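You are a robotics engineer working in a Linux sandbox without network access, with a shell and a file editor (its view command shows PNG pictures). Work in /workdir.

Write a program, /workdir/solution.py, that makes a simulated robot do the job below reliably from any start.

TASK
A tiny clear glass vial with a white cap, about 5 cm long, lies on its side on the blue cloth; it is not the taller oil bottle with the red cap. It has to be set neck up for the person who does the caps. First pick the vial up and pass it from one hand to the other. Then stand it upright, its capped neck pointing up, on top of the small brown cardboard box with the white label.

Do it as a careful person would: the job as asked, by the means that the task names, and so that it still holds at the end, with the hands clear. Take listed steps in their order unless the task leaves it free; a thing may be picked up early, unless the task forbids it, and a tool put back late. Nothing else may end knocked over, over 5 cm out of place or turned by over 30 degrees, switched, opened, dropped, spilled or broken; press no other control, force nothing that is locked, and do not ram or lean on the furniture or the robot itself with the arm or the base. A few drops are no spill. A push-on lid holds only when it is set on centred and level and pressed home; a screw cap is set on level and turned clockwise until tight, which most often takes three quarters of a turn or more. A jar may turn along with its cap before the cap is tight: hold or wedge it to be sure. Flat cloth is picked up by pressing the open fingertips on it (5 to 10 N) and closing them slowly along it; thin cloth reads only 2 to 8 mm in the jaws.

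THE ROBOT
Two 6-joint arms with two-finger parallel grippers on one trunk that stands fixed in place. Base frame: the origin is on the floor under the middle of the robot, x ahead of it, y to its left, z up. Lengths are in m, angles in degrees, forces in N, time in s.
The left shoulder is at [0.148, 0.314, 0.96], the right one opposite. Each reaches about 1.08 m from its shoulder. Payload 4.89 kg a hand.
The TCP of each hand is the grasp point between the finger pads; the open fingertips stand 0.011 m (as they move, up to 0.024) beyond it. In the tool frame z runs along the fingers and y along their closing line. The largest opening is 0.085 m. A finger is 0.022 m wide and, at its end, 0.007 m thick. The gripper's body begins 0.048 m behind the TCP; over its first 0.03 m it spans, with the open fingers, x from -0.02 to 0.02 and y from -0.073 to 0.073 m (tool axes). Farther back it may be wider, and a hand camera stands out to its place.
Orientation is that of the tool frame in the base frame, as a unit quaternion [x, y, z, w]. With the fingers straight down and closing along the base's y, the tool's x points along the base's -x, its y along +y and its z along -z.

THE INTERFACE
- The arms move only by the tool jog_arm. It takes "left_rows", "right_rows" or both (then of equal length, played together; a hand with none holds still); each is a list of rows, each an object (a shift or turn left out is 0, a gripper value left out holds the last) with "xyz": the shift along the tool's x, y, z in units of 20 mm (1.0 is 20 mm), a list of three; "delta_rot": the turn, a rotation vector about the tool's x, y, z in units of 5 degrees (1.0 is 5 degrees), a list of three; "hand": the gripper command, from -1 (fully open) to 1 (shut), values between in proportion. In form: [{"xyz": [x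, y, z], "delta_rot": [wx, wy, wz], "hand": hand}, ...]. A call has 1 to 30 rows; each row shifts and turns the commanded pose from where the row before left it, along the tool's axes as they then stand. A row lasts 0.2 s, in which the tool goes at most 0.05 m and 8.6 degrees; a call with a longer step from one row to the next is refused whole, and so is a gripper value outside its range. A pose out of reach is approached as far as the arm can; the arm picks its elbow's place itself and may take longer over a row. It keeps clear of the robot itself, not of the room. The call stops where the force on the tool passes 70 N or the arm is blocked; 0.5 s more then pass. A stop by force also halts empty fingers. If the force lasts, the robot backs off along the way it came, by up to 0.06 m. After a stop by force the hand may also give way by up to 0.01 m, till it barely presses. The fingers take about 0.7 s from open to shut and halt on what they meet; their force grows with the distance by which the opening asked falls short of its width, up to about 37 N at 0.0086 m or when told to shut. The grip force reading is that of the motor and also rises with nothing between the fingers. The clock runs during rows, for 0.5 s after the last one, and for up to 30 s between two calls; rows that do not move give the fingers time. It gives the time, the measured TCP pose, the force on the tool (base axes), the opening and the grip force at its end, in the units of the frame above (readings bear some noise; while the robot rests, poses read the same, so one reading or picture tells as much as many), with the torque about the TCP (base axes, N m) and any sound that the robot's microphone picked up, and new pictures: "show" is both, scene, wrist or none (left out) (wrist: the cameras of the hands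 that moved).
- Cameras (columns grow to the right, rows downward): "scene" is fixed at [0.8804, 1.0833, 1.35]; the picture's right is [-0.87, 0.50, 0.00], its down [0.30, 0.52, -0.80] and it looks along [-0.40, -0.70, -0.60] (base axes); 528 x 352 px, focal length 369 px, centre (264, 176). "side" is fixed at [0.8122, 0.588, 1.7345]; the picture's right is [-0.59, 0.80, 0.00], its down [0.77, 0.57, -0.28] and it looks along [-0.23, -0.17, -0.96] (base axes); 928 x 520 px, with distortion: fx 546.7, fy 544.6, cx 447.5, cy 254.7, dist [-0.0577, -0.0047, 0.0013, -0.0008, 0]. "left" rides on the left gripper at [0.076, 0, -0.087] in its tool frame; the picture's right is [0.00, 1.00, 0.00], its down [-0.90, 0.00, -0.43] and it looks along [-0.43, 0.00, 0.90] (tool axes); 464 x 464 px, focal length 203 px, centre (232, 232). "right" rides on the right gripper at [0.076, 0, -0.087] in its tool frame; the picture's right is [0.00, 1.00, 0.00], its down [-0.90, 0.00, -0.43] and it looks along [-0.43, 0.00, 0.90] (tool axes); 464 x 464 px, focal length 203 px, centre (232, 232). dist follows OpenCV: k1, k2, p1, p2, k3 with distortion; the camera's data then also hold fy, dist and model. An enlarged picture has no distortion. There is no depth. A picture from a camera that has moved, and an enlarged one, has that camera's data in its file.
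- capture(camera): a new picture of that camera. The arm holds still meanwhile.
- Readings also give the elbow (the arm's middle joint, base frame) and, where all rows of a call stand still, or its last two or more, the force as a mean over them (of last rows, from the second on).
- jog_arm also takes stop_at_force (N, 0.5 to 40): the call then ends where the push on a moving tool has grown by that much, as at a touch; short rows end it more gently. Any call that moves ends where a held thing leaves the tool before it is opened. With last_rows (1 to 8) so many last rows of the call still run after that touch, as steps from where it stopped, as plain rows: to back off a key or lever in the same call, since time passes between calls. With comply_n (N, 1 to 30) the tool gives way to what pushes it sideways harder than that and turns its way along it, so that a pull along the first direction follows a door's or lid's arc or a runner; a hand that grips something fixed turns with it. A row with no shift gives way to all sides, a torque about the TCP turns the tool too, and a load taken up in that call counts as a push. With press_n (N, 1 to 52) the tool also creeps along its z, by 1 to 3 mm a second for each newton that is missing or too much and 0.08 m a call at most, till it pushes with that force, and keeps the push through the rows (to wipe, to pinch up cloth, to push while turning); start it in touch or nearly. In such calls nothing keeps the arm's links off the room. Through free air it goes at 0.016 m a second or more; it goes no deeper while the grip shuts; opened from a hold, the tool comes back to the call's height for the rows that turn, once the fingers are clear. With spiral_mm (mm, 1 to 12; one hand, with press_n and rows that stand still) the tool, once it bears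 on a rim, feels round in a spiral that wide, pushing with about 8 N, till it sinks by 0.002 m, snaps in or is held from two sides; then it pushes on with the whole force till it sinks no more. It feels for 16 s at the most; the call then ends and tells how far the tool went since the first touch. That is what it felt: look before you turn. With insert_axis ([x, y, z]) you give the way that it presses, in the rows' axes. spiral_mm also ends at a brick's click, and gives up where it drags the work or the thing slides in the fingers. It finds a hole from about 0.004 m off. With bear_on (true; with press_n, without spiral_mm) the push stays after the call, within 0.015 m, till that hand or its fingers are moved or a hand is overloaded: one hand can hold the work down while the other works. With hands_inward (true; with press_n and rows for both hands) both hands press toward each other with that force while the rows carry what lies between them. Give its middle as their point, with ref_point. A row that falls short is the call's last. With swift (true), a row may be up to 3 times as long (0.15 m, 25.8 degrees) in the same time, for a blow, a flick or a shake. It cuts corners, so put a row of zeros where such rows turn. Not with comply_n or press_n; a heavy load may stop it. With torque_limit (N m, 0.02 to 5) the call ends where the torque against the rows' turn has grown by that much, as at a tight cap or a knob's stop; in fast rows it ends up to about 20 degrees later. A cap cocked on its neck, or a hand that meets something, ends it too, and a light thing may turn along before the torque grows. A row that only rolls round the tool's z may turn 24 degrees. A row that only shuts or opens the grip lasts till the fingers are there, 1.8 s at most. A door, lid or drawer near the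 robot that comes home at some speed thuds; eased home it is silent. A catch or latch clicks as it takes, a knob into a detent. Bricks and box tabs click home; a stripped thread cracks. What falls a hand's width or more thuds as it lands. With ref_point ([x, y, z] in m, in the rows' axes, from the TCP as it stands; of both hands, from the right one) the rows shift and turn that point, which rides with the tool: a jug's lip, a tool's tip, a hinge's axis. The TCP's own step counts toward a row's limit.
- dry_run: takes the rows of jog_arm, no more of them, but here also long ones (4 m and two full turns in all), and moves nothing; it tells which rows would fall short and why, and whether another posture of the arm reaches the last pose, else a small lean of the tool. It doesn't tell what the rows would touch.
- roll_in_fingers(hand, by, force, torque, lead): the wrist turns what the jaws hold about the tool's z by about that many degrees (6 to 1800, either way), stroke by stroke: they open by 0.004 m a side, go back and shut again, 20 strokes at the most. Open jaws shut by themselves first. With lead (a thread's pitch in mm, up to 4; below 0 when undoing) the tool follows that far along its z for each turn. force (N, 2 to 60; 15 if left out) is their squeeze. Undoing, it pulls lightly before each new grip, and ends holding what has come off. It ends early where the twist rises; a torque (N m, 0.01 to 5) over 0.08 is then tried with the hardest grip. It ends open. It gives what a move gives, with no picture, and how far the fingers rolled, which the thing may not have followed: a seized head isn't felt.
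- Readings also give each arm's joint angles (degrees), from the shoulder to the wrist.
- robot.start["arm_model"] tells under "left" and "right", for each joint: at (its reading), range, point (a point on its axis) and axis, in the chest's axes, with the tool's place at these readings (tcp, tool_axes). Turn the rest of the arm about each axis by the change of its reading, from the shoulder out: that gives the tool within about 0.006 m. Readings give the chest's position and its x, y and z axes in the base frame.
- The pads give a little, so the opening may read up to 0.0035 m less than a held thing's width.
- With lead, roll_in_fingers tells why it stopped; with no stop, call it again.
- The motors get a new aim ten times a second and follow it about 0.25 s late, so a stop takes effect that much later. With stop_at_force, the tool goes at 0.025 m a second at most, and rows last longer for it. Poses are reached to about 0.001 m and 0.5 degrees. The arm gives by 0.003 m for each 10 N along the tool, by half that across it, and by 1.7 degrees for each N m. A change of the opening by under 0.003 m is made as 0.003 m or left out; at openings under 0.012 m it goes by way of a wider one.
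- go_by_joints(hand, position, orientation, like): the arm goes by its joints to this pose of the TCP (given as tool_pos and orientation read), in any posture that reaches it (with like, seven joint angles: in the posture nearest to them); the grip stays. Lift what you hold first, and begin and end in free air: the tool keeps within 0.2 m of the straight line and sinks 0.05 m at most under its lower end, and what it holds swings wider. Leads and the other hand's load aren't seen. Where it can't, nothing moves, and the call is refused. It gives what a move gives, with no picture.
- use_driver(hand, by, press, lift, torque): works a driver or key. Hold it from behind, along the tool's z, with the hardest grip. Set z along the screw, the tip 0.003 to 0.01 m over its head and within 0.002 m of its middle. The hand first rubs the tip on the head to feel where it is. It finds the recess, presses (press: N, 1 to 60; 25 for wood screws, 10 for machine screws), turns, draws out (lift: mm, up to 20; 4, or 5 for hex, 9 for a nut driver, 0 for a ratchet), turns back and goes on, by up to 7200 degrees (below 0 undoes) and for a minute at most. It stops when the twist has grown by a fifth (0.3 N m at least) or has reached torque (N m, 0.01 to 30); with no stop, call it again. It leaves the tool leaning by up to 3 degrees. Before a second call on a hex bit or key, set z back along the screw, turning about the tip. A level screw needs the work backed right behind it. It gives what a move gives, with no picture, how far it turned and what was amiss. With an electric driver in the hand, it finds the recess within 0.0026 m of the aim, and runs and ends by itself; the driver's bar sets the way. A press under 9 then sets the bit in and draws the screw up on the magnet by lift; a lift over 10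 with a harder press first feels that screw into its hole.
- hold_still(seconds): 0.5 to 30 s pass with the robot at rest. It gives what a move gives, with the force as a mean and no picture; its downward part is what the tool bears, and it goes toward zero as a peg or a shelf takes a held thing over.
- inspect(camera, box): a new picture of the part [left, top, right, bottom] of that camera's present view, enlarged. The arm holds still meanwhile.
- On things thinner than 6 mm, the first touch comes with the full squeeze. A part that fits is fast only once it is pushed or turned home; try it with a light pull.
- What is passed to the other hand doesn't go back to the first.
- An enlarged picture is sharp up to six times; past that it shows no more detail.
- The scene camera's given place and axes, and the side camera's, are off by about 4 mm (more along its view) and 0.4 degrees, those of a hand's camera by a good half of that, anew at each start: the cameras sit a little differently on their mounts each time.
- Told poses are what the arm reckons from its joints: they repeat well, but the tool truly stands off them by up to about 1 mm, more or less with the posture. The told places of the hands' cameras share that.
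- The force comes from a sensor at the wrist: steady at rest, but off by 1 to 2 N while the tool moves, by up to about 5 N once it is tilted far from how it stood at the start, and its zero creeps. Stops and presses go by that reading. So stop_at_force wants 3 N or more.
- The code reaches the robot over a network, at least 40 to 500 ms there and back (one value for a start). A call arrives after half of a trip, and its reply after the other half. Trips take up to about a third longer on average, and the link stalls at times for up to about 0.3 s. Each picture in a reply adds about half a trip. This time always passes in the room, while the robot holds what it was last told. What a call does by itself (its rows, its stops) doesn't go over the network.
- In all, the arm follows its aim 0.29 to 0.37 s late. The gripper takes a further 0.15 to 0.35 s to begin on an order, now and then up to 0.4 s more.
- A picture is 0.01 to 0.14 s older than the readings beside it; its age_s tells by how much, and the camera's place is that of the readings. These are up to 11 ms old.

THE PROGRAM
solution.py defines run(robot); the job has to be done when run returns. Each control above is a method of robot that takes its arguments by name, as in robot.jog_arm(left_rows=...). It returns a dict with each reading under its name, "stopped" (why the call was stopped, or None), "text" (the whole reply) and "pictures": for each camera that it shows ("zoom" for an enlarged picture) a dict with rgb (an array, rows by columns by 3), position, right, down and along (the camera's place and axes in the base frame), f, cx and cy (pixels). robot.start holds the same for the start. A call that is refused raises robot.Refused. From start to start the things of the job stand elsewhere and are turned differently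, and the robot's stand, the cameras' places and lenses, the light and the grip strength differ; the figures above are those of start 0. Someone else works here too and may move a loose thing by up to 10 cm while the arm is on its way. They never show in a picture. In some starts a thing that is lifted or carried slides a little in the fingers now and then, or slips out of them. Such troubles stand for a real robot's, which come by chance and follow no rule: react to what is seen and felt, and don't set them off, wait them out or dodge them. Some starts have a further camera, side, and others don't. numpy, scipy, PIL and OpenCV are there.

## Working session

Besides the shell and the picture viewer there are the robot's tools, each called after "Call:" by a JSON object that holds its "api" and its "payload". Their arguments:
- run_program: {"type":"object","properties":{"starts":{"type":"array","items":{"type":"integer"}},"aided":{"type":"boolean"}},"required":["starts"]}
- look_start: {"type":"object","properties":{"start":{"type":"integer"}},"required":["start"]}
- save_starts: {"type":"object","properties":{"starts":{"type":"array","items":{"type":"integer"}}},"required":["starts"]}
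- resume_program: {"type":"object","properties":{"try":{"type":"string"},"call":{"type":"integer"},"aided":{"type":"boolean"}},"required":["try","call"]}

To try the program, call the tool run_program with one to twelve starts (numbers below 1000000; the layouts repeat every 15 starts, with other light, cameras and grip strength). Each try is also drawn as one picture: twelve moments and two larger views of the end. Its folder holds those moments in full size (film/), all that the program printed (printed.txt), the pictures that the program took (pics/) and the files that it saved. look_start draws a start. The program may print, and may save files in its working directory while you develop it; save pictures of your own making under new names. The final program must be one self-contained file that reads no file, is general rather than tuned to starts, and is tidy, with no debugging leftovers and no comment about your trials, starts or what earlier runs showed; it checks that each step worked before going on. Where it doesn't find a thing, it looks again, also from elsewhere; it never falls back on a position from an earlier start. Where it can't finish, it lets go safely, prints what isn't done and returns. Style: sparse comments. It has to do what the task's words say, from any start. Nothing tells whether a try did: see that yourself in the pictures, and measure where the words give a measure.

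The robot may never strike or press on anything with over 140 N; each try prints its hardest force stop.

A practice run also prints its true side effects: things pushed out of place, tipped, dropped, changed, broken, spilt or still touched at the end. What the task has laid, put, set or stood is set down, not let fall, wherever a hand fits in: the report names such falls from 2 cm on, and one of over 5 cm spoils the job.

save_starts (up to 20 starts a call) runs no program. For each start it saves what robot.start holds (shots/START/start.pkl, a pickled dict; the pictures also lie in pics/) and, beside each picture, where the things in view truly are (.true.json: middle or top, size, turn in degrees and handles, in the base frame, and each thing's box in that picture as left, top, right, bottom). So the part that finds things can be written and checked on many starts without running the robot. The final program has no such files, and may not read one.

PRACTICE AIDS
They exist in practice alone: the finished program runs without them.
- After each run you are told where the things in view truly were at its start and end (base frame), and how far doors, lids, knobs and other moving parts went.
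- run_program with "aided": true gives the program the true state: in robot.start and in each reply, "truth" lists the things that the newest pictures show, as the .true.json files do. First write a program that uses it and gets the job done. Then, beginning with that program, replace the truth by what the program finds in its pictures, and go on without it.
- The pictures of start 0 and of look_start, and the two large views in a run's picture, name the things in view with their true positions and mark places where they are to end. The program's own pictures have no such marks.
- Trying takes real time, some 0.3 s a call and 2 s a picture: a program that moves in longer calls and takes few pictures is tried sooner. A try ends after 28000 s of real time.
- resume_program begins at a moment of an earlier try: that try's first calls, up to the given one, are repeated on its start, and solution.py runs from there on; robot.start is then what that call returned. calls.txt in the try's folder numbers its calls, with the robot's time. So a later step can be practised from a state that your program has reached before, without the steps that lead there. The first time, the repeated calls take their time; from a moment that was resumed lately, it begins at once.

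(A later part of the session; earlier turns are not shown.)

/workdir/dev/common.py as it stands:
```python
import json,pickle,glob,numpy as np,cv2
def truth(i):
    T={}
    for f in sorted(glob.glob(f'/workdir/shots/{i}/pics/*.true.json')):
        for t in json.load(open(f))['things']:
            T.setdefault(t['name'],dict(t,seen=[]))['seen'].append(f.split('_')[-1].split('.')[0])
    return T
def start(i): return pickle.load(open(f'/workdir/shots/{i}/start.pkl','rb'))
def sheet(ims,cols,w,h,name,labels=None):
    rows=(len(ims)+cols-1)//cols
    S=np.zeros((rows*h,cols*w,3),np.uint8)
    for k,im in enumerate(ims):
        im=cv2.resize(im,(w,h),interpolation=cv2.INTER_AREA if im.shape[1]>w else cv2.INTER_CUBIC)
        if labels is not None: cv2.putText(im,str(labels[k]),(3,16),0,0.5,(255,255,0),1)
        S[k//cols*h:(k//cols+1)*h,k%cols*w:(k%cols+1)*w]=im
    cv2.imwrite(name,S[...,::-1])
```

View /workdir/dev/side.png

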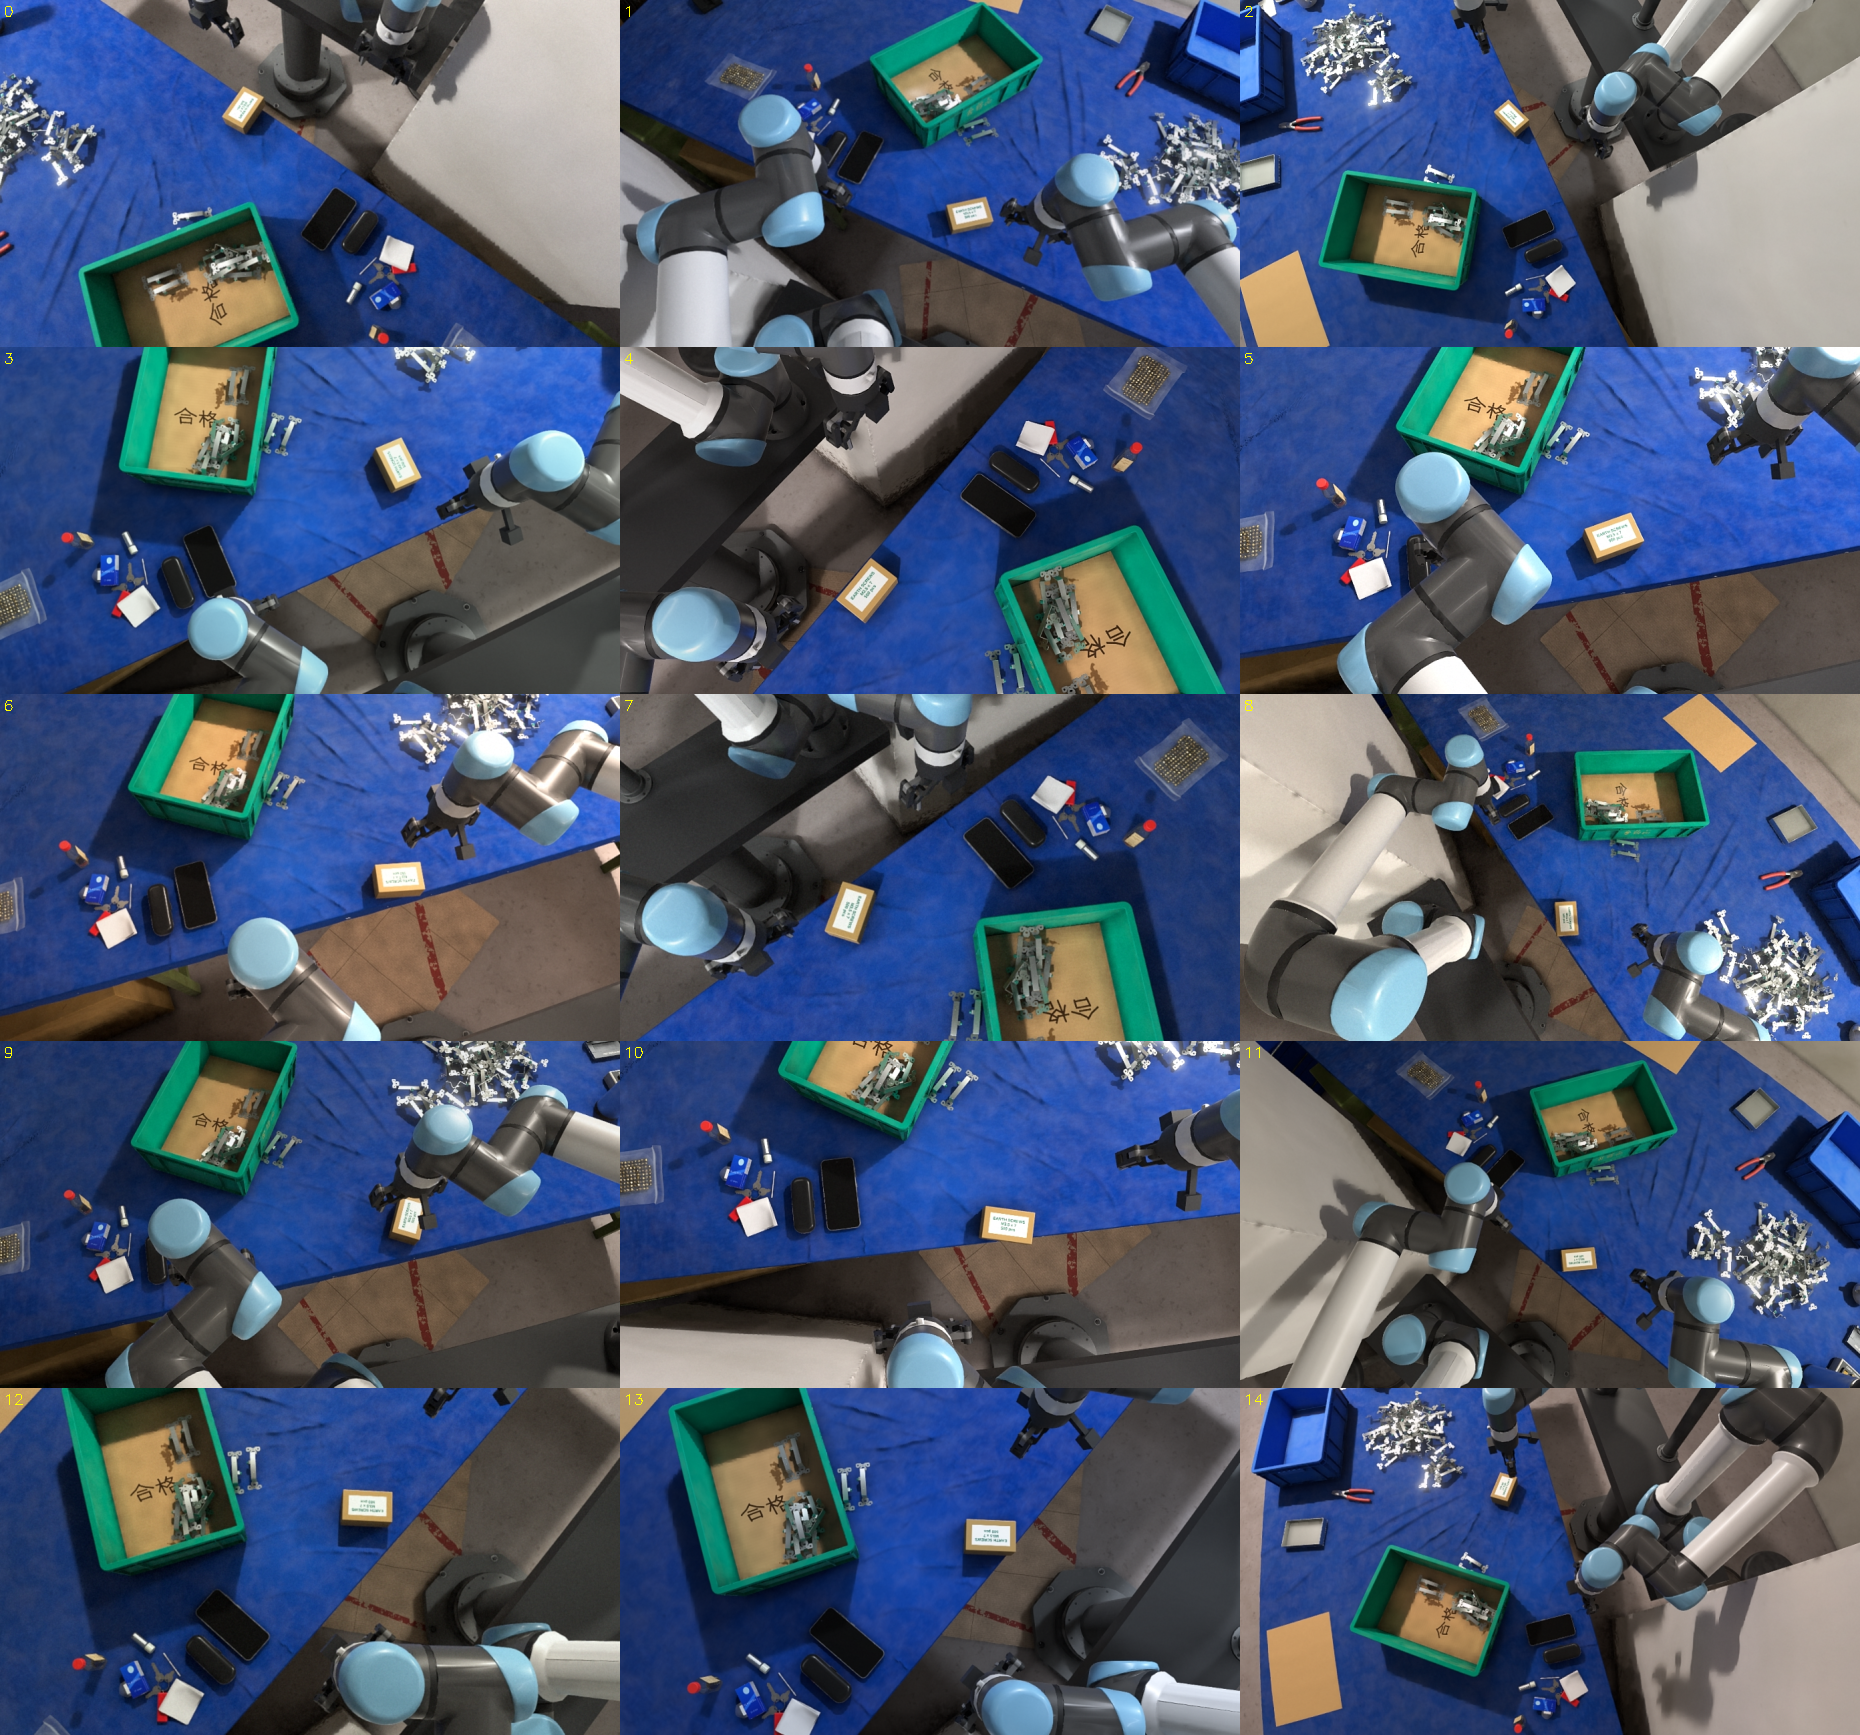

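View /workdir/dev/scene.png

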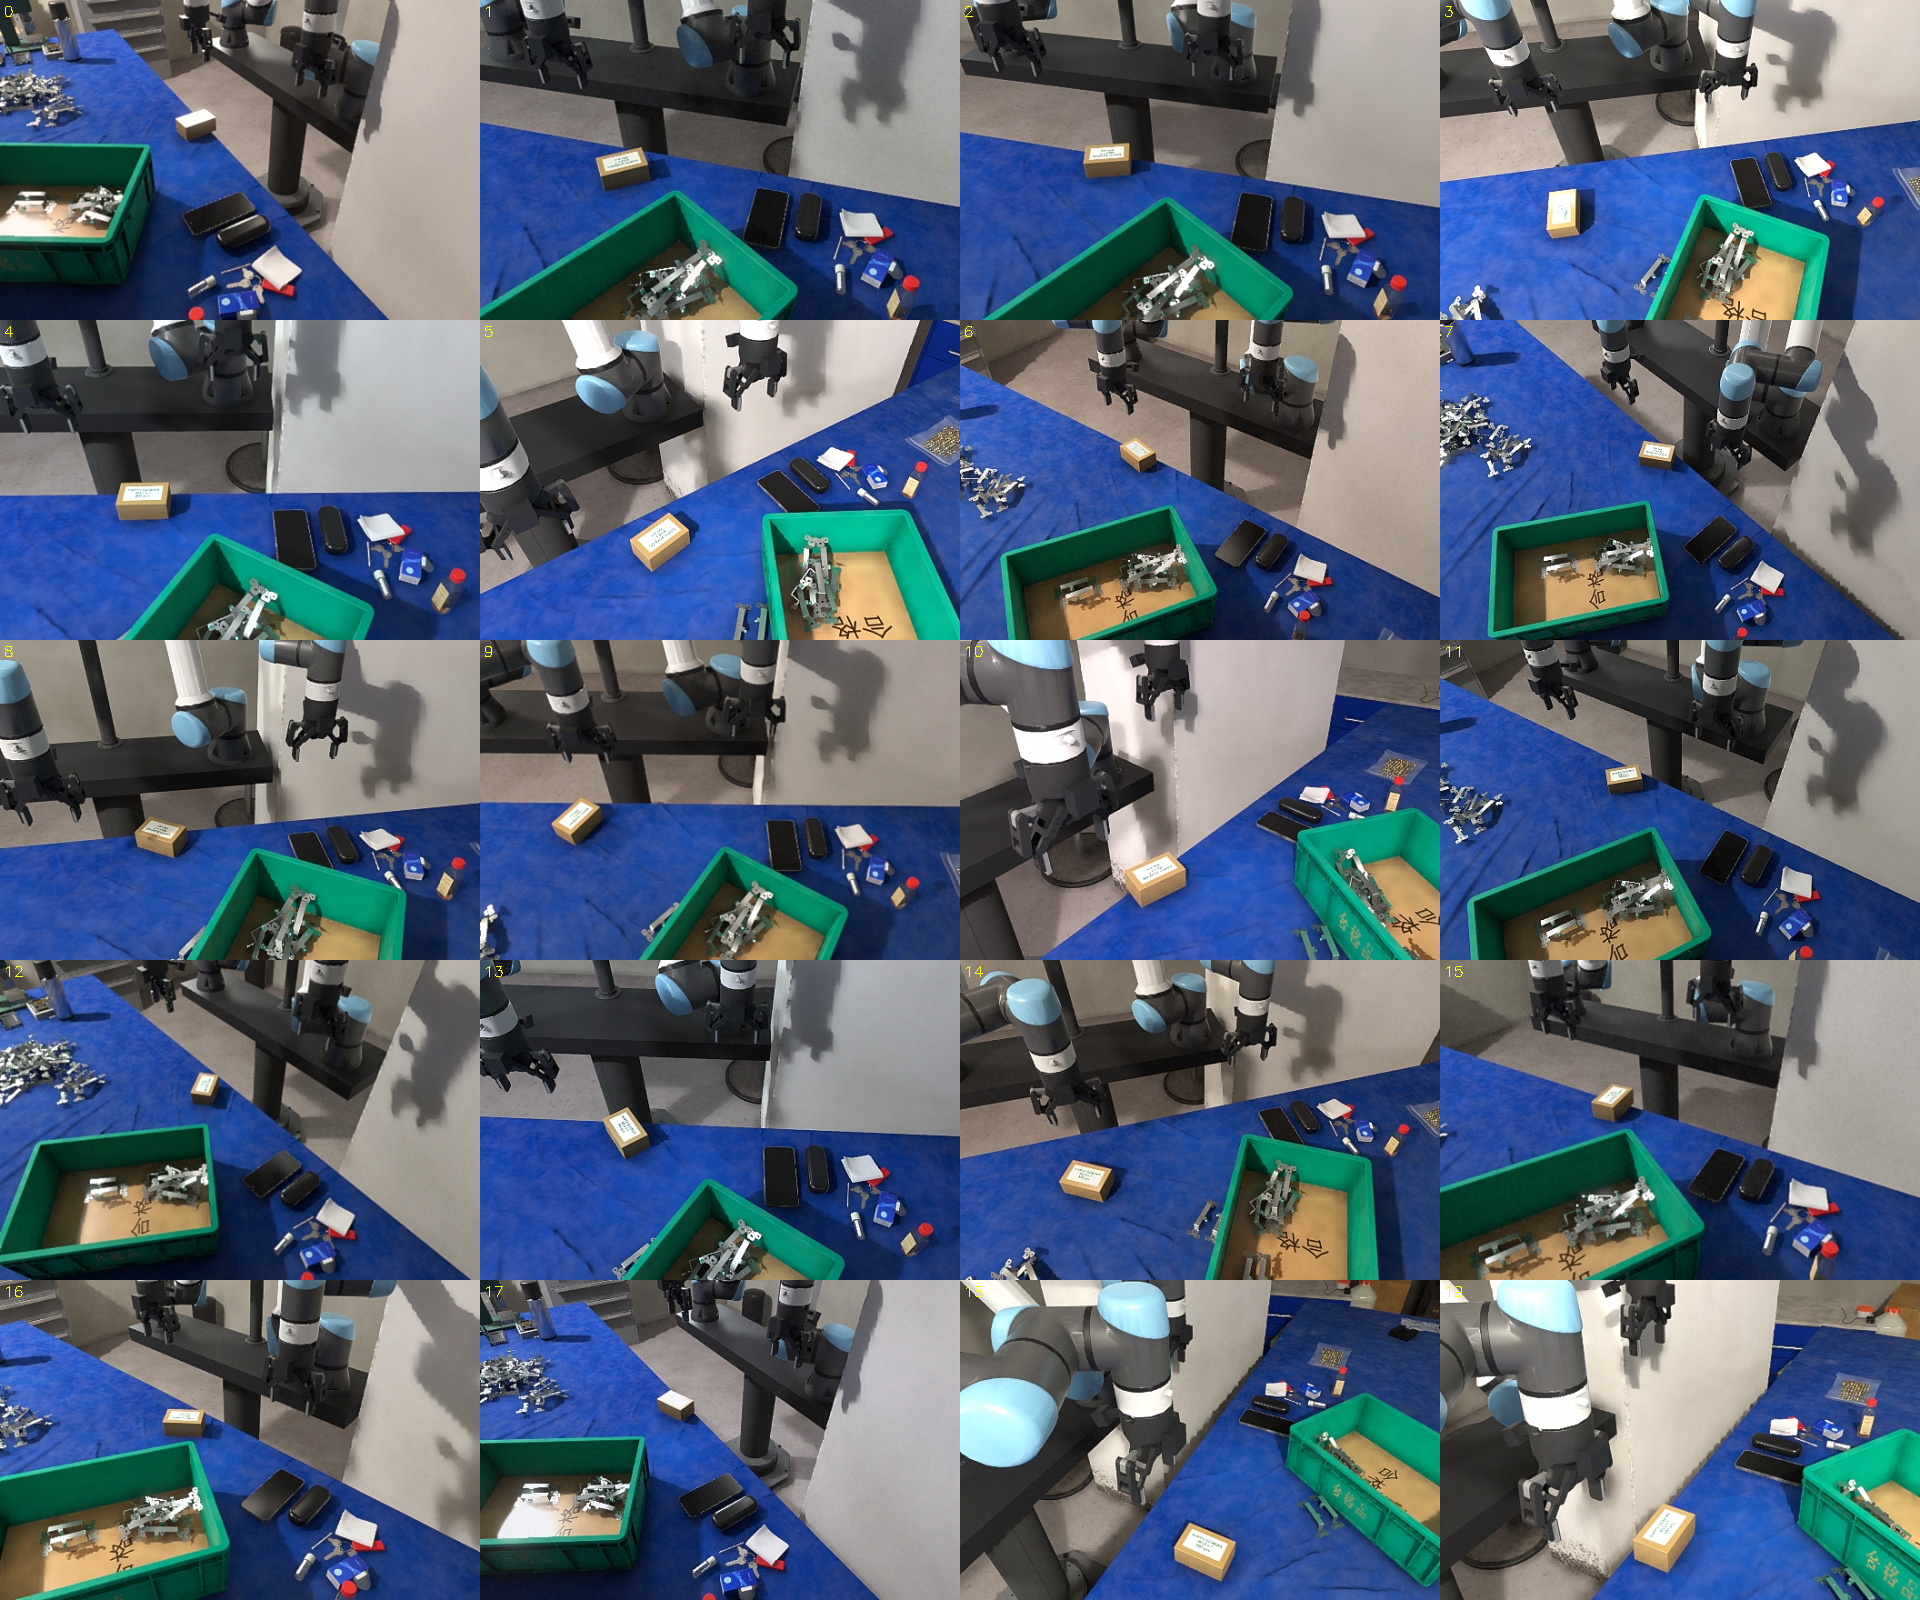

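```bash
cd /workdir/dev; cat >> common.py <<'E'
def project(c,P):
    P=np.asarray(P,float)-c['position']
    z=P@np.asarray(c['along']); x=P@np.asarray(c['right'])/z; y=P@np.asarray(c['down'])/z
    if c.get('dist') is not None:
        k1,k2,p1,p2,k3=c['dist']; r=x*x+y*y; g=1+k1*r+k2*r*r+k3*r**3
        x,y=x*g+2*p1*x*y+p2*(r+2*x*x),y*g+p1*(r+2*y*y)+2*p2*x*y
    return np.stack([c['cx']+c['f']*x,c['cy']+c.get('fy',c['f'])*y],-1)
def ray(c,u,v):
    x=(u-c['cx'])/c['f'];y=(v-c['cy'])/c.get('fy',c['f'])
    if c.get('dist') is not None:
        x,y=cv2.undistortPoints(np.array([[[x,y]]],float),np.eye(3),np.array(c['dist'],float))[0,0]
    d=np.asarray(c['along'])+x*np.asarray(c['right'])+y*np.asarray(c['down']); return d/np.linalg.norm(d)
def onz(c,u,v,z):
    d=ray(c,u,v); return c['position']+d*(z-c['position'][2])/d[2]
def off(i): return np.array(truth(i)['small glass vial']['centre'])-[0.771,0.726,0.768]
E
python3 -c "
from common import *
ims=[]
for i in [3,4,5,8,9,10,13,14,18]:
    c=start(i)['pictures']['scene']; im=cv2.resize(c['rgb'],None,fx=2,fy=2,interpolation=cv2.INTER_CUBIC)
    for z in np.arange(0,1.4,0.1):
        p=project(c,np.array([0.231,0.583,z])+off(i))*2
        cv2.circle(im,tuple(int(a) for a in p),3,(255,0,0),-1)
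    ims.append(im)
sheet(ims,3,660,440,'a.png')
for i in range(20):
    c=start(i)['pictures']
    print(i,[(k,v.get('model'),v['f'],v['rgb'].shape[:2]) for k,v in c.items()])
"
```

```text
0 [('scene', None, 368.9, (352, 528)), ('right', None, 202.9, (464, 464)), ('left', None, 202.9, (464, 464)), ('side', 'radial', 546.7, (520, 928))]
1 [('scene', None, 453.1, (352, 528)), ('right', None, 202.9, (464, 464)), ('left', None, 202.9, (464, 464)), ('side', 'radial', 528.2, (520, 928))]
2 [('scene', None, 440.2, (352, 528)), ('right', None, 202.9, (464, 464)), ('left', None, 202.9, (464, 464)), ('side', 'radial', 440.0, (520, 928))]
3 [('scene', None, 404.5, (352, 528)), ('right', None, 202.9, (464, 464)), ('left', None, 202.9, (464, 464)), ('side', 'radial', 651.5, (520, 928))]
4 [('scene', None, 467.0, (352, 528)), ('right', None, 202.9, (464, 464)), ('left', None, 202.9, (464, 464)), ('side', 'radial', 690.3, (520, 928))]
5 [('scene', None, 446.9, (352, 528)), ('right', None, 202.9, (464, 464)), ('left', None, 202.9, (464, 464)), ('side', 'radial', 690.3, (520, 928))]
6 [('scene', None, 483.6, (352, 528)), ('right', None, 202.9, (464, 464)), ('left', None, 202.9, (464, 464)), ('side', 'radial', 661.4, (520, 928))]
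7 [('scene', None, 454.5, (352, 528)), ('right', None, 202.9, (464, 464)), ('left', None, 202.9, (464, 464)), ('side', 'radial', 690.3, (520, 928))]
8 [('scene', None, 411.9, (352, 528)), ('right', None, 202.9, (464, 464)), ('left', None, 202.9, (464, 464)), ('side', 'radial', 436.9, (520, 928))]
9 [('scene', None, 418.4, (352, 528)), ('right', None, 202.9, (464, 464)), ('left', None, 202.9, (464, 464)), ('side', 'radial', 640.6, (520, 928))]
10 [('scene', None, 455.9, (352, 528)), ('right', None, 202.9, (464, 464)), ('left', None, 202.9, (464, 464)), ('side', 'radial', 690.3, (520, 928))]
11 [('scene', None, 354.6, (352, 528)), ('right', None, 202.9, (464, 464)), ('left', None, 202.9, (464, 464)), ('side', 'radial', 447.1, (520, 928))]
12 [('scene', None, 339.4, (352, 528)), ('right', None, 202.9, (464, 464)), ('left', None, 202.9, (464, 464)), ('side', 'radial', 690.3, (520, 928))]
13 [('scene', None, 438.5, (352, 528)), ('right', None, 202.9, (464, 464)), ('left', None, 202.9, (464, 464)), ('side', 'radial', 690.3, (520, 928))]
14 [('scene', None, 393.0, (352, 528)), ('right', None, 202.9, (464, 464)), ('left', None, 202.9, (464, 464)), ('side', 'radial', 433.7, (520, 928))]
15 [('scene', None, 406.7, (352, 528)), ('right', None, 202.9, (464, 464)), ('left', None, 202.9, (464, 464)), ('side', 'radial', 690.3, (520, 928))]
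16 [('scene', None, 385.9, (352, 528)), ('right', None, 202.9, (464, 464)), ('left', None, 202.9, (464, 464)), ('side', 'radial', 547.6, (520, 928))]
17 [('scene', None, 344.3, (352, 528)), ('right', None, 202.9, (464, 464)), ('left', None, 202.9, (464, 464)), ('side', 'radial', 454.9, (520, 928))]
18 [('scene', None, 400.3, (352, 528)), ('right', None, 202.9, (464, 464)), ('left', None, 202.9, (464, 464)), ('side', 'radial', 463.3, (520, 928))]
19 [('scene', None, 483.6, (352, 528)), ('right', None, 202.9, (464, 464)), ('left', None, 202.9, (464, 464)), ('side', 'radial', 682.1, (520, 928))]
```

View /workdir/dev/a.png

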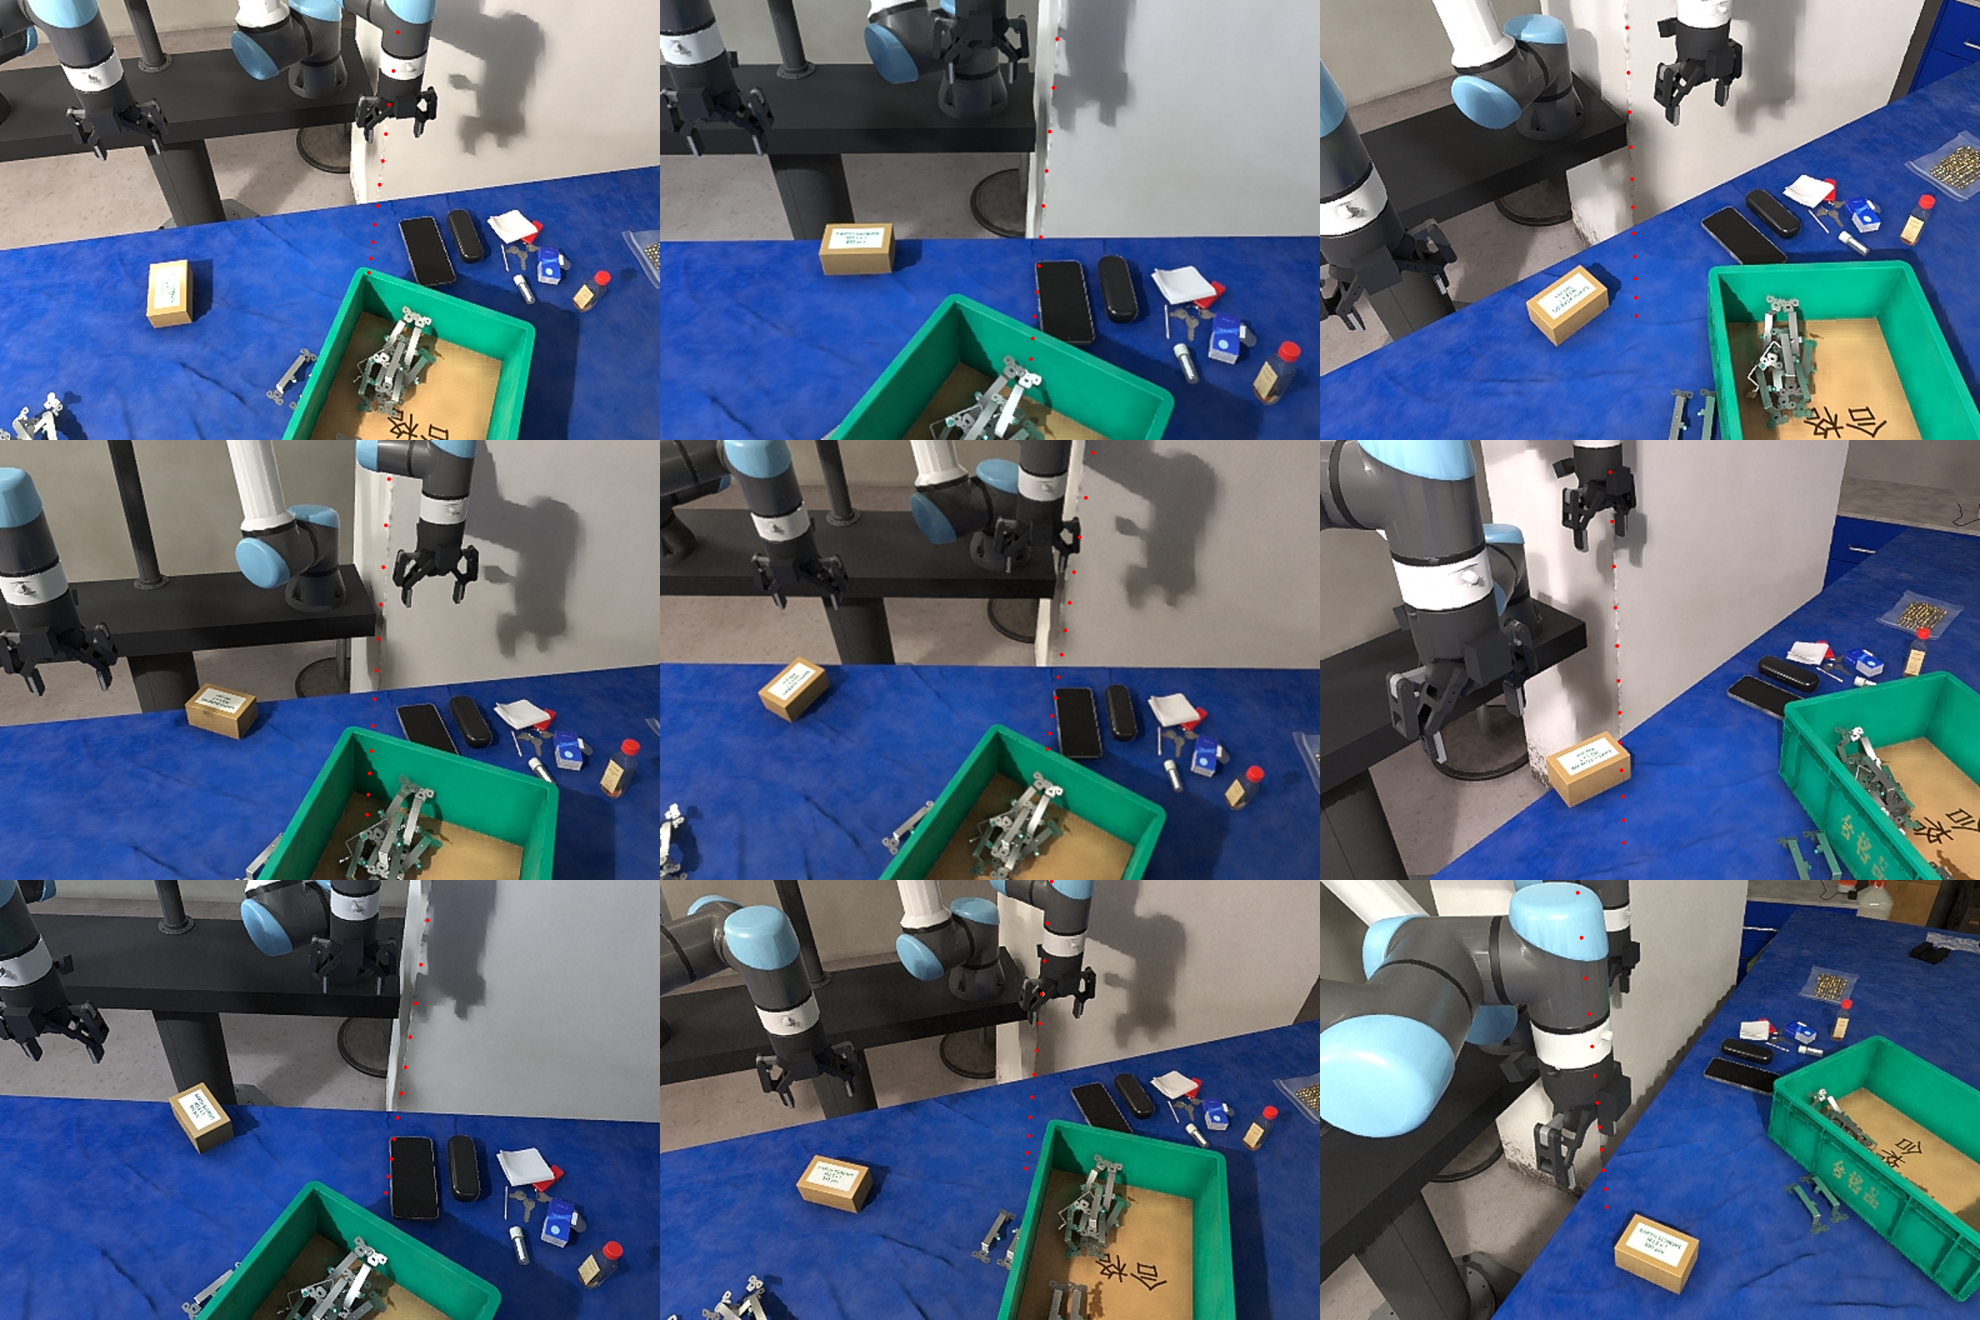

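```bash
cd /workdir; cat > dev/lib.py <<'E'
import pickle
import numpy as np
import cv2
from scipy.spatial.transform import Rotation as Rot

UP = np.array([0.0, 0.0, 1.0])
DOWN = np.diag([-1.0, 1.0, -1.0])

def unit(v):
    v = np.asarray(v, float)
    return v / np.linalg.norm(v)

def turn(axis, deg):
    return Rot.from_rotvec(unit(axis) * np.radians(deg)).as_matrix()

def project(c, P):
    P = np.asarray(P, float) - c['position']
    z = P @ np.asarray(c['along']); x = P @ np.asarray(c['right']) / z; y = P @ np.asarray(c['down']) / z
    if c.get('dist') is not None:
        k1, k2, p1, p2, k3 = c['dist']; r = x * x + y * y; g = 1 + k1 * r + k2 * r * r + k3 * r ** 3
        x, y = x * g + 2 * p1 * x * y + p2 * (r + 2 * x * x), y * g + p1 * (r + 2 * y * y) + 2 * p2 * x * y
    return np.stack([c['cx'] + c['f'] * x, c['cy'] + c.get('fy', c['f']) * y], -1)

class Bot:
    def __init__(s, robot):
        s.r = robot; s.s = robot.start; s.shots = []; s.cams = dict(robot.start.get('pictures') or {})
    def pose(s, h):
        return np.array(s.s[h + '_tool_pos']), Rot.from_quat(s.s[h + '_orientation']).as_matrix()
    def say(s, tag, hands=('left', 'right')):
        for h in hands:
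            print(tag, h, 't', s.s['time'], s.s[h + '_tool_pos'], s.s[h + '_orientation'], 'F', s.s[h + '_wrist_force'], 'M', s.s[h + '_moment'], 'w', s.s[h + '_grip_width'], s.s[h + '_grip_force'], s.s[h + '_joint angles'], s.s['stopped'])
    def rows(s, p0, R0, p1, R1, n):
        w = Rot.from_matrix(R0.T @ R1).as_rotvec(); out = []
        for k in range(n):
            R = R0 @ Rot.from_rotvec(w * k / n).as_matrix()
            out.append({'xyz': (R.T @ (p1 - p0) / n / 0.02).tolist(), 'delta_rot': (np.degrees(w) / n / 5).tolist()})
        return out
    def move(s, step=0.03, **kw):
        goals = {h: kw.pop(h) for h in ('left', 'right') if h in kw}
        n = 1
        for h, (p, R) in goals.items():
            p0, R0 = s.pose(h)
            n = max(n, int(np.ceil(max(np.linalg.norm(np.array(p) - p0) / step, np.degrees(Rot.from_matrix(R0.T @ R).magnitude()) / 7))))
        rows = {h + '_rows': s.rows(*s.pose(h), np.array(p, float), R, n) for h, (p, R) in goals.items()}
        for k in range(0, n, 30):
            s.s = s.r.jog_arm(**{a: b[k:k + 30] for a, b in rows.items()}, **kw)
            if s.s['stopped']: print(s.s['text']); break
        s.say('move', goals)
    def grip(s, h, w):
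        s.s = s.r.jog_arm(**{h + '_rows': [{'hand': float(1 - 2 * w / 0.085)}]}); s.say('grip %.3f' % w, [h])
    def shot(s, cam, tag, at=None, size=None):
        r = s.r.capture(camera=cam); c = r['pictures'][cam]
        s.shots.append(dict(tag=tag, cam=cam, pic=c, state={k: v for k, v in s.s.items() if k != 'pictures'}, truth=r.get('truth')))
        if at is not None:
            u, v = project(c, at); hh = size / 2 * c['f'] / ((np.array(at) - c['position']) @ c['along'])
            H, W = c['rgb'].shape[:2]
            box = [int(max(0, u - hh)), int(max(0, v - hh)), int(min(W, u + hh)), int(min(H, v + hh))]
            try:
                r2 = s.r.inspect(camera=cam, box=box)
                z = r2['pictures']['zoom']
                print('zoom', tag, box, z['rgb'].shape, {k: v for k, v in z.items() if k != 'rgb'})
                s.shots.append(dict(tag=tag + '_z', cam=cam, pic=z, state={k: v for k, v in s.s.items() if k != 'pictures'}, truth=r.get('truth')))
            except s.r.Refused as e: print('refused', e)
        return r
    def save(s):
        pickle.dump(s.shots, open('shots.pkl', 'wb'))

def thing(r, name):
    for t in r['truth']:
        if t['name'].startswith(name): return t
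E
cat dev/lib.py > solution.py; cat >> solution.py <<'E'

def run(robot):
    b = Bot(robot)
    try:
        v = thing(robot.start, 'small glass'); print(v)
        c = np.array(v['centre']); a = turn(UP, v['yaw']) @ np.array([0, 1.0, 0]); print(a)
        b.move(left=([0.55, 0.42, 1.03], DOWN))
        b.move(left=([c[0], c[1] - 0.1, 1.03], DOWN))
        r = b.shot('left', 'high', c, 0.2); print(r['text']); print(list(r))
        R = np.column_stack([a, np.cross(-UP, a), -UP])
        g = c - a * 0.014
        b.move(left=(g + [0, 0, 0.12], R))
        b.shot('left', 'over', c, 0.1)
        b.shot('scene', 'over', c, 0.12)
        b.shot('side', 'over', c, 0.12)
        b.grip('left', 0.04)
        b.move(left=(g + [0, 0, 0.04], R))
        b.shot('left', 'low', c, 0.09)
        b.move(left=(g + [0, 0, 0.005], R), step=0.003, stop_at_force=4)
        p, _ = b.pose('left')
        b.move(left=(p + [0, 0, 0.004], R))
        b.grip('left', 0.012)
        r = b.shot('left', 'held', c, 0.09); print(r['truth'])
        b.move(left=(p + [0, 0, 0.06], R), step=0.01)
        r = b.shot('left', 'lifted', c + [0, 0, 0.056], 0.09); print(r['truth'])
        b.shot('scene', 'lifted', c + [0, 0, 0.056], 0.12)
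    finally:
        b.save()
E
```

```text
(no output)
```

Call:
{"api": "run_program", "payload": {"starts": [3], "aided": true}}

```text
start 3: the program ran to its end; ended at 18 s after 25 calls; force stops 0; side effects: vial is still touched; picture: runs/002_start3/film.png
truly, at the start (base frame, m): small glass vial middle [0.721, 0.726, 0.768], turned 95.0 degrees; sealed box of earth screws middle [0.627, 0.057, 0.785], turned 0.0 degrees; phone middle [0.599, 0.564, 0.764], turned -90.0 degrees; glasses case lid middle [0.582, 0.65, 0.783], turned to -0.0 degrees (shut 0.0, open 115.0); glasses case middle [0.582, 0.65, 0.767], turned -91.0 degrees; folded tissue middle [0.567, 0.761, 0.766], its own corners [[0.526, 0.789, 0.76], [0.525, 0.787, 0.761], [0.525, 0.785, 0.761], [0.529, 0.79, 0.762]], 27% lying open; cotton swab middle [0.64, 0.718, 0.762], turned 170.0 degrees; padlock key middle [0.626, 0.738, 0.761], turned to 0.0 degrees (shut -35.0, open 35.0); key bunch middle [0.622, 0.762, 0.763], turned -90.0 degrees; door key middle [0.652, 0.752, 0.761], turned to -0.0 degrees (shut -35.0, open 35.0); red key fob middle [0.591, 0.797, 0.764], turned to 0.0 degrees (shut -35.0, open 35.0); white vial cap middle [0.699, 0.724, 0.768], turned 95.0 degrees; steel bracket middle [0.795, 0.446, 0.816], turned -44.0 degrees; locker key middle [0.628, 0.789, 0.761], turned to -0.0 degrees (shut -35.0, open 35.0); steel bracket middle [0.813, 0.473, 0.813], turned -31.0 degrees; plaster box middle [0.68, 0.805, 0.77], turned -111.0 degrees
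truly, at the end (base frame, m): small glass vial middle [0.721, 0.726, 0.824], turned 97.0 degrees; sealed box of earth screws middle [0.627, 0.057, 0.785], turned 0.0 degrees; white vial cap middle [0.699, 0.724, 0.824], turned 97.0 degrees; red bottle cap middle [0.764, 0.821, 0.86], turned 14.0 degrees; small oil bottle middle [0.764, 0.821, 0.811], turned 14.0 degrees; plaster box middle [0.68, 0.805, 0.77], turned -111.0 degrees; door key middle [0.652, 0.752, 0.761], turned to -0.0 degrees (shut -35.0, open 35.0); cotton swab middle [0.64, 0.718, 0.762], turned 170.0 degrees; padlock key middle [0.626, 0.738, 0.761], turned to 0.0 degrees (shut -35.0, open 35.0); key bunch middle [0.622, 0.762, 0.763], turned -90.0 degrees; locker key middle [0.628, 0.789, 0.761], turned to -0.0 degrees (shut -35.0, open 35.0); red key fob middle [0.591, 0.797, 0.764], turned to 0.0 degrees (shut -35.0, open 35.0); glasses case lid middle [0.582, 0.65, 0.783], turned to -0.0 degrees (shut 0.0, open 115.0); folded tissue middle [0.567, 0.761, 0.766], its own corners [[0.526, 0.789, 0.76], [0.525, 0.787, 0.761], [0.525, 0.785, 0.761], [0.529, 0.79, 0.762]], 27% lying open; glasses case middle [0.582, 0.65, 0.767], turned -91.0 degrees; phone middle [0.599, 0.564, 0.764], turned -90.0 degrees
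truly, parts that move: glasses case lid turns from 0 (shut) to 115 (open) degrees: -0 at the start, -0 to -0 on the way, -0 at the end; padlock key turns from -35 (shut) to 35 (open) degrees: 0 at the start, 0 to 0 on the way, 0 at the end; door key turns from -35 (shut) to 35 (open) degrees: -0 at the start, -0 to -0 on the way, -0 at the end; red key fob turns from -35 (shut) to 35 (open) degrees: 0 at the start, 0 to 0 on the way, 0 at the end; locker key turns from -35 (shut) to 35 (open) degrees: -0 at the start, -0 to -0 on the way, -0 at the end
.813, 0.836]}, {'name': 'red bottle cap', 'centre': [0.764, 0.821, 0.86], 'size': [0.022, 0.022, 0.013], 'yaw': 14.0, 'tilt': 0, 'foot_top_z': [0.853, 0.866]}, {'name': 'small oil bottle', 'centre': [0.764, 0.821, 0.811], 'size': [0.033, 0.025, 0.103], 'yaw': 14.0, 'tilt': 0, 'foot_top_z': [0.76, 0.863]}, {'name': 'plaster box', 'centre': [0.68, 0.805, 0.77], 'size': [0.062, 0.072, 0.021], 'yaw': -111.0, 'tilt': 0, 'foot_top_z': [0.76, 0.781]}, {'name': 'door key', 'centre': [0.652, 0.752, 0.761], 'moves': 'turns', 'axis': [0.0, 0.0, 1.0], 'pivot': [0.634, 0.758, 0.76], 'now': -0.0, 'shut_open': [-35.0, 35.0]}, {'name': 'cotton swab', 'centre': [0.64, 0.718, 0.762], 'size': [0.063, 0.003, 0.003], 'yaw': 170.0, 'tilt': 0, 'foot_top_z': [0.76, 0.763]}, {'name': 'padlock key', 'centre': [0.626, 0.738, 0.761], 'moves': 'turns', 'axis': [0.0, 0.0, 1.0], 'pivot': [0.624, 0.75, 0.76], 'now': 0.0, 'shut_open': [-35.0, 35.0]}, {'name': 'key bunch', 'centre': [0.622, 0.762, 0.763], 'size': [0.027, 0.026, 0.003], 'yaw': -90.0, 'tilt': 0, 'foot_top_z': [0.762, 0.764]}, {'name': 'locker key', 'centre': [0.628, 0.789, 0.761], 'moves': 'turns', 'axis': [0.0, 0.0, 1.0], 'pivot': [0.625, 0.774, 0.76], 'now': -0.0, 'shut_open': [-35.0, 35.0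]}, {'name': 'red key fob', 'centre': [0.591, 0.797, 0.764], 'moves': 'turns', 'axis': [0.0, 0.0, 1.0], 'pivot': [0.614, 0.771, 0.76], 'now': 0.0, 'shut_open': [-35.0, 35.0]}, {'name': 'glasses case lid', 'centre': [0.582, 0.65, 0.783], 'handles': [[0.581, 0.624, 0.775]], 'moves': 'turns', 'axis': [-1.0, 0.01, 0.0], 'pivot': [0.582, 0.673, 0.774], 'now': -0.0, 'shut_open': [0.0, 115.0]}, {'name': 'folded tissue', 'centre': [0.567, 0.761, 0.766], 'corners': [[0.611, 0.732, 0.767], [0.594, 0.804, 0.768], [0.525, 0.787, 0.761], [0.544, 0.716, 0.76]], 'top_z': 0.776, 'own_corners': [[0.526, 0.789, 0.76], [0.525, 0.787, 0.761], [0.525, 0.785, 0.761], [0.529, 0.79, 0.762]], 'lies_open': 0.27}, {'name': 'glasses case', 'centre': [0.582, 0.65, 0.767], 'size': [0.046, 0.125, 0.014], 'yaw': -91.0, 'tilt': 0, 'foot_top_z': [0.76, 0.773]}, {'name': 'phone', 'centre': [0.599, 0.564, 0.764], 'size': [0.076, 0.164, 0.009], 'yaw': -90.0, 'tilt': 0, 'foot_top_z': [0.76, 0.769]}]
zoom lifted [401, 195, 453, 247] (352, 528, 3) {'position': array([1.1328, 0.2798, 1.6266]), 'right': array([0.1599, 0.9871, 0.    ]), 'down': array([ 0.786 , -0.1273, -0.6049]), 'along': array([-0.5971,  0.0967, -0.7963]), 'f': 2738.1, 'cx': -839.4, 'cy': -128.6, 'age_s': 0.027}
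```

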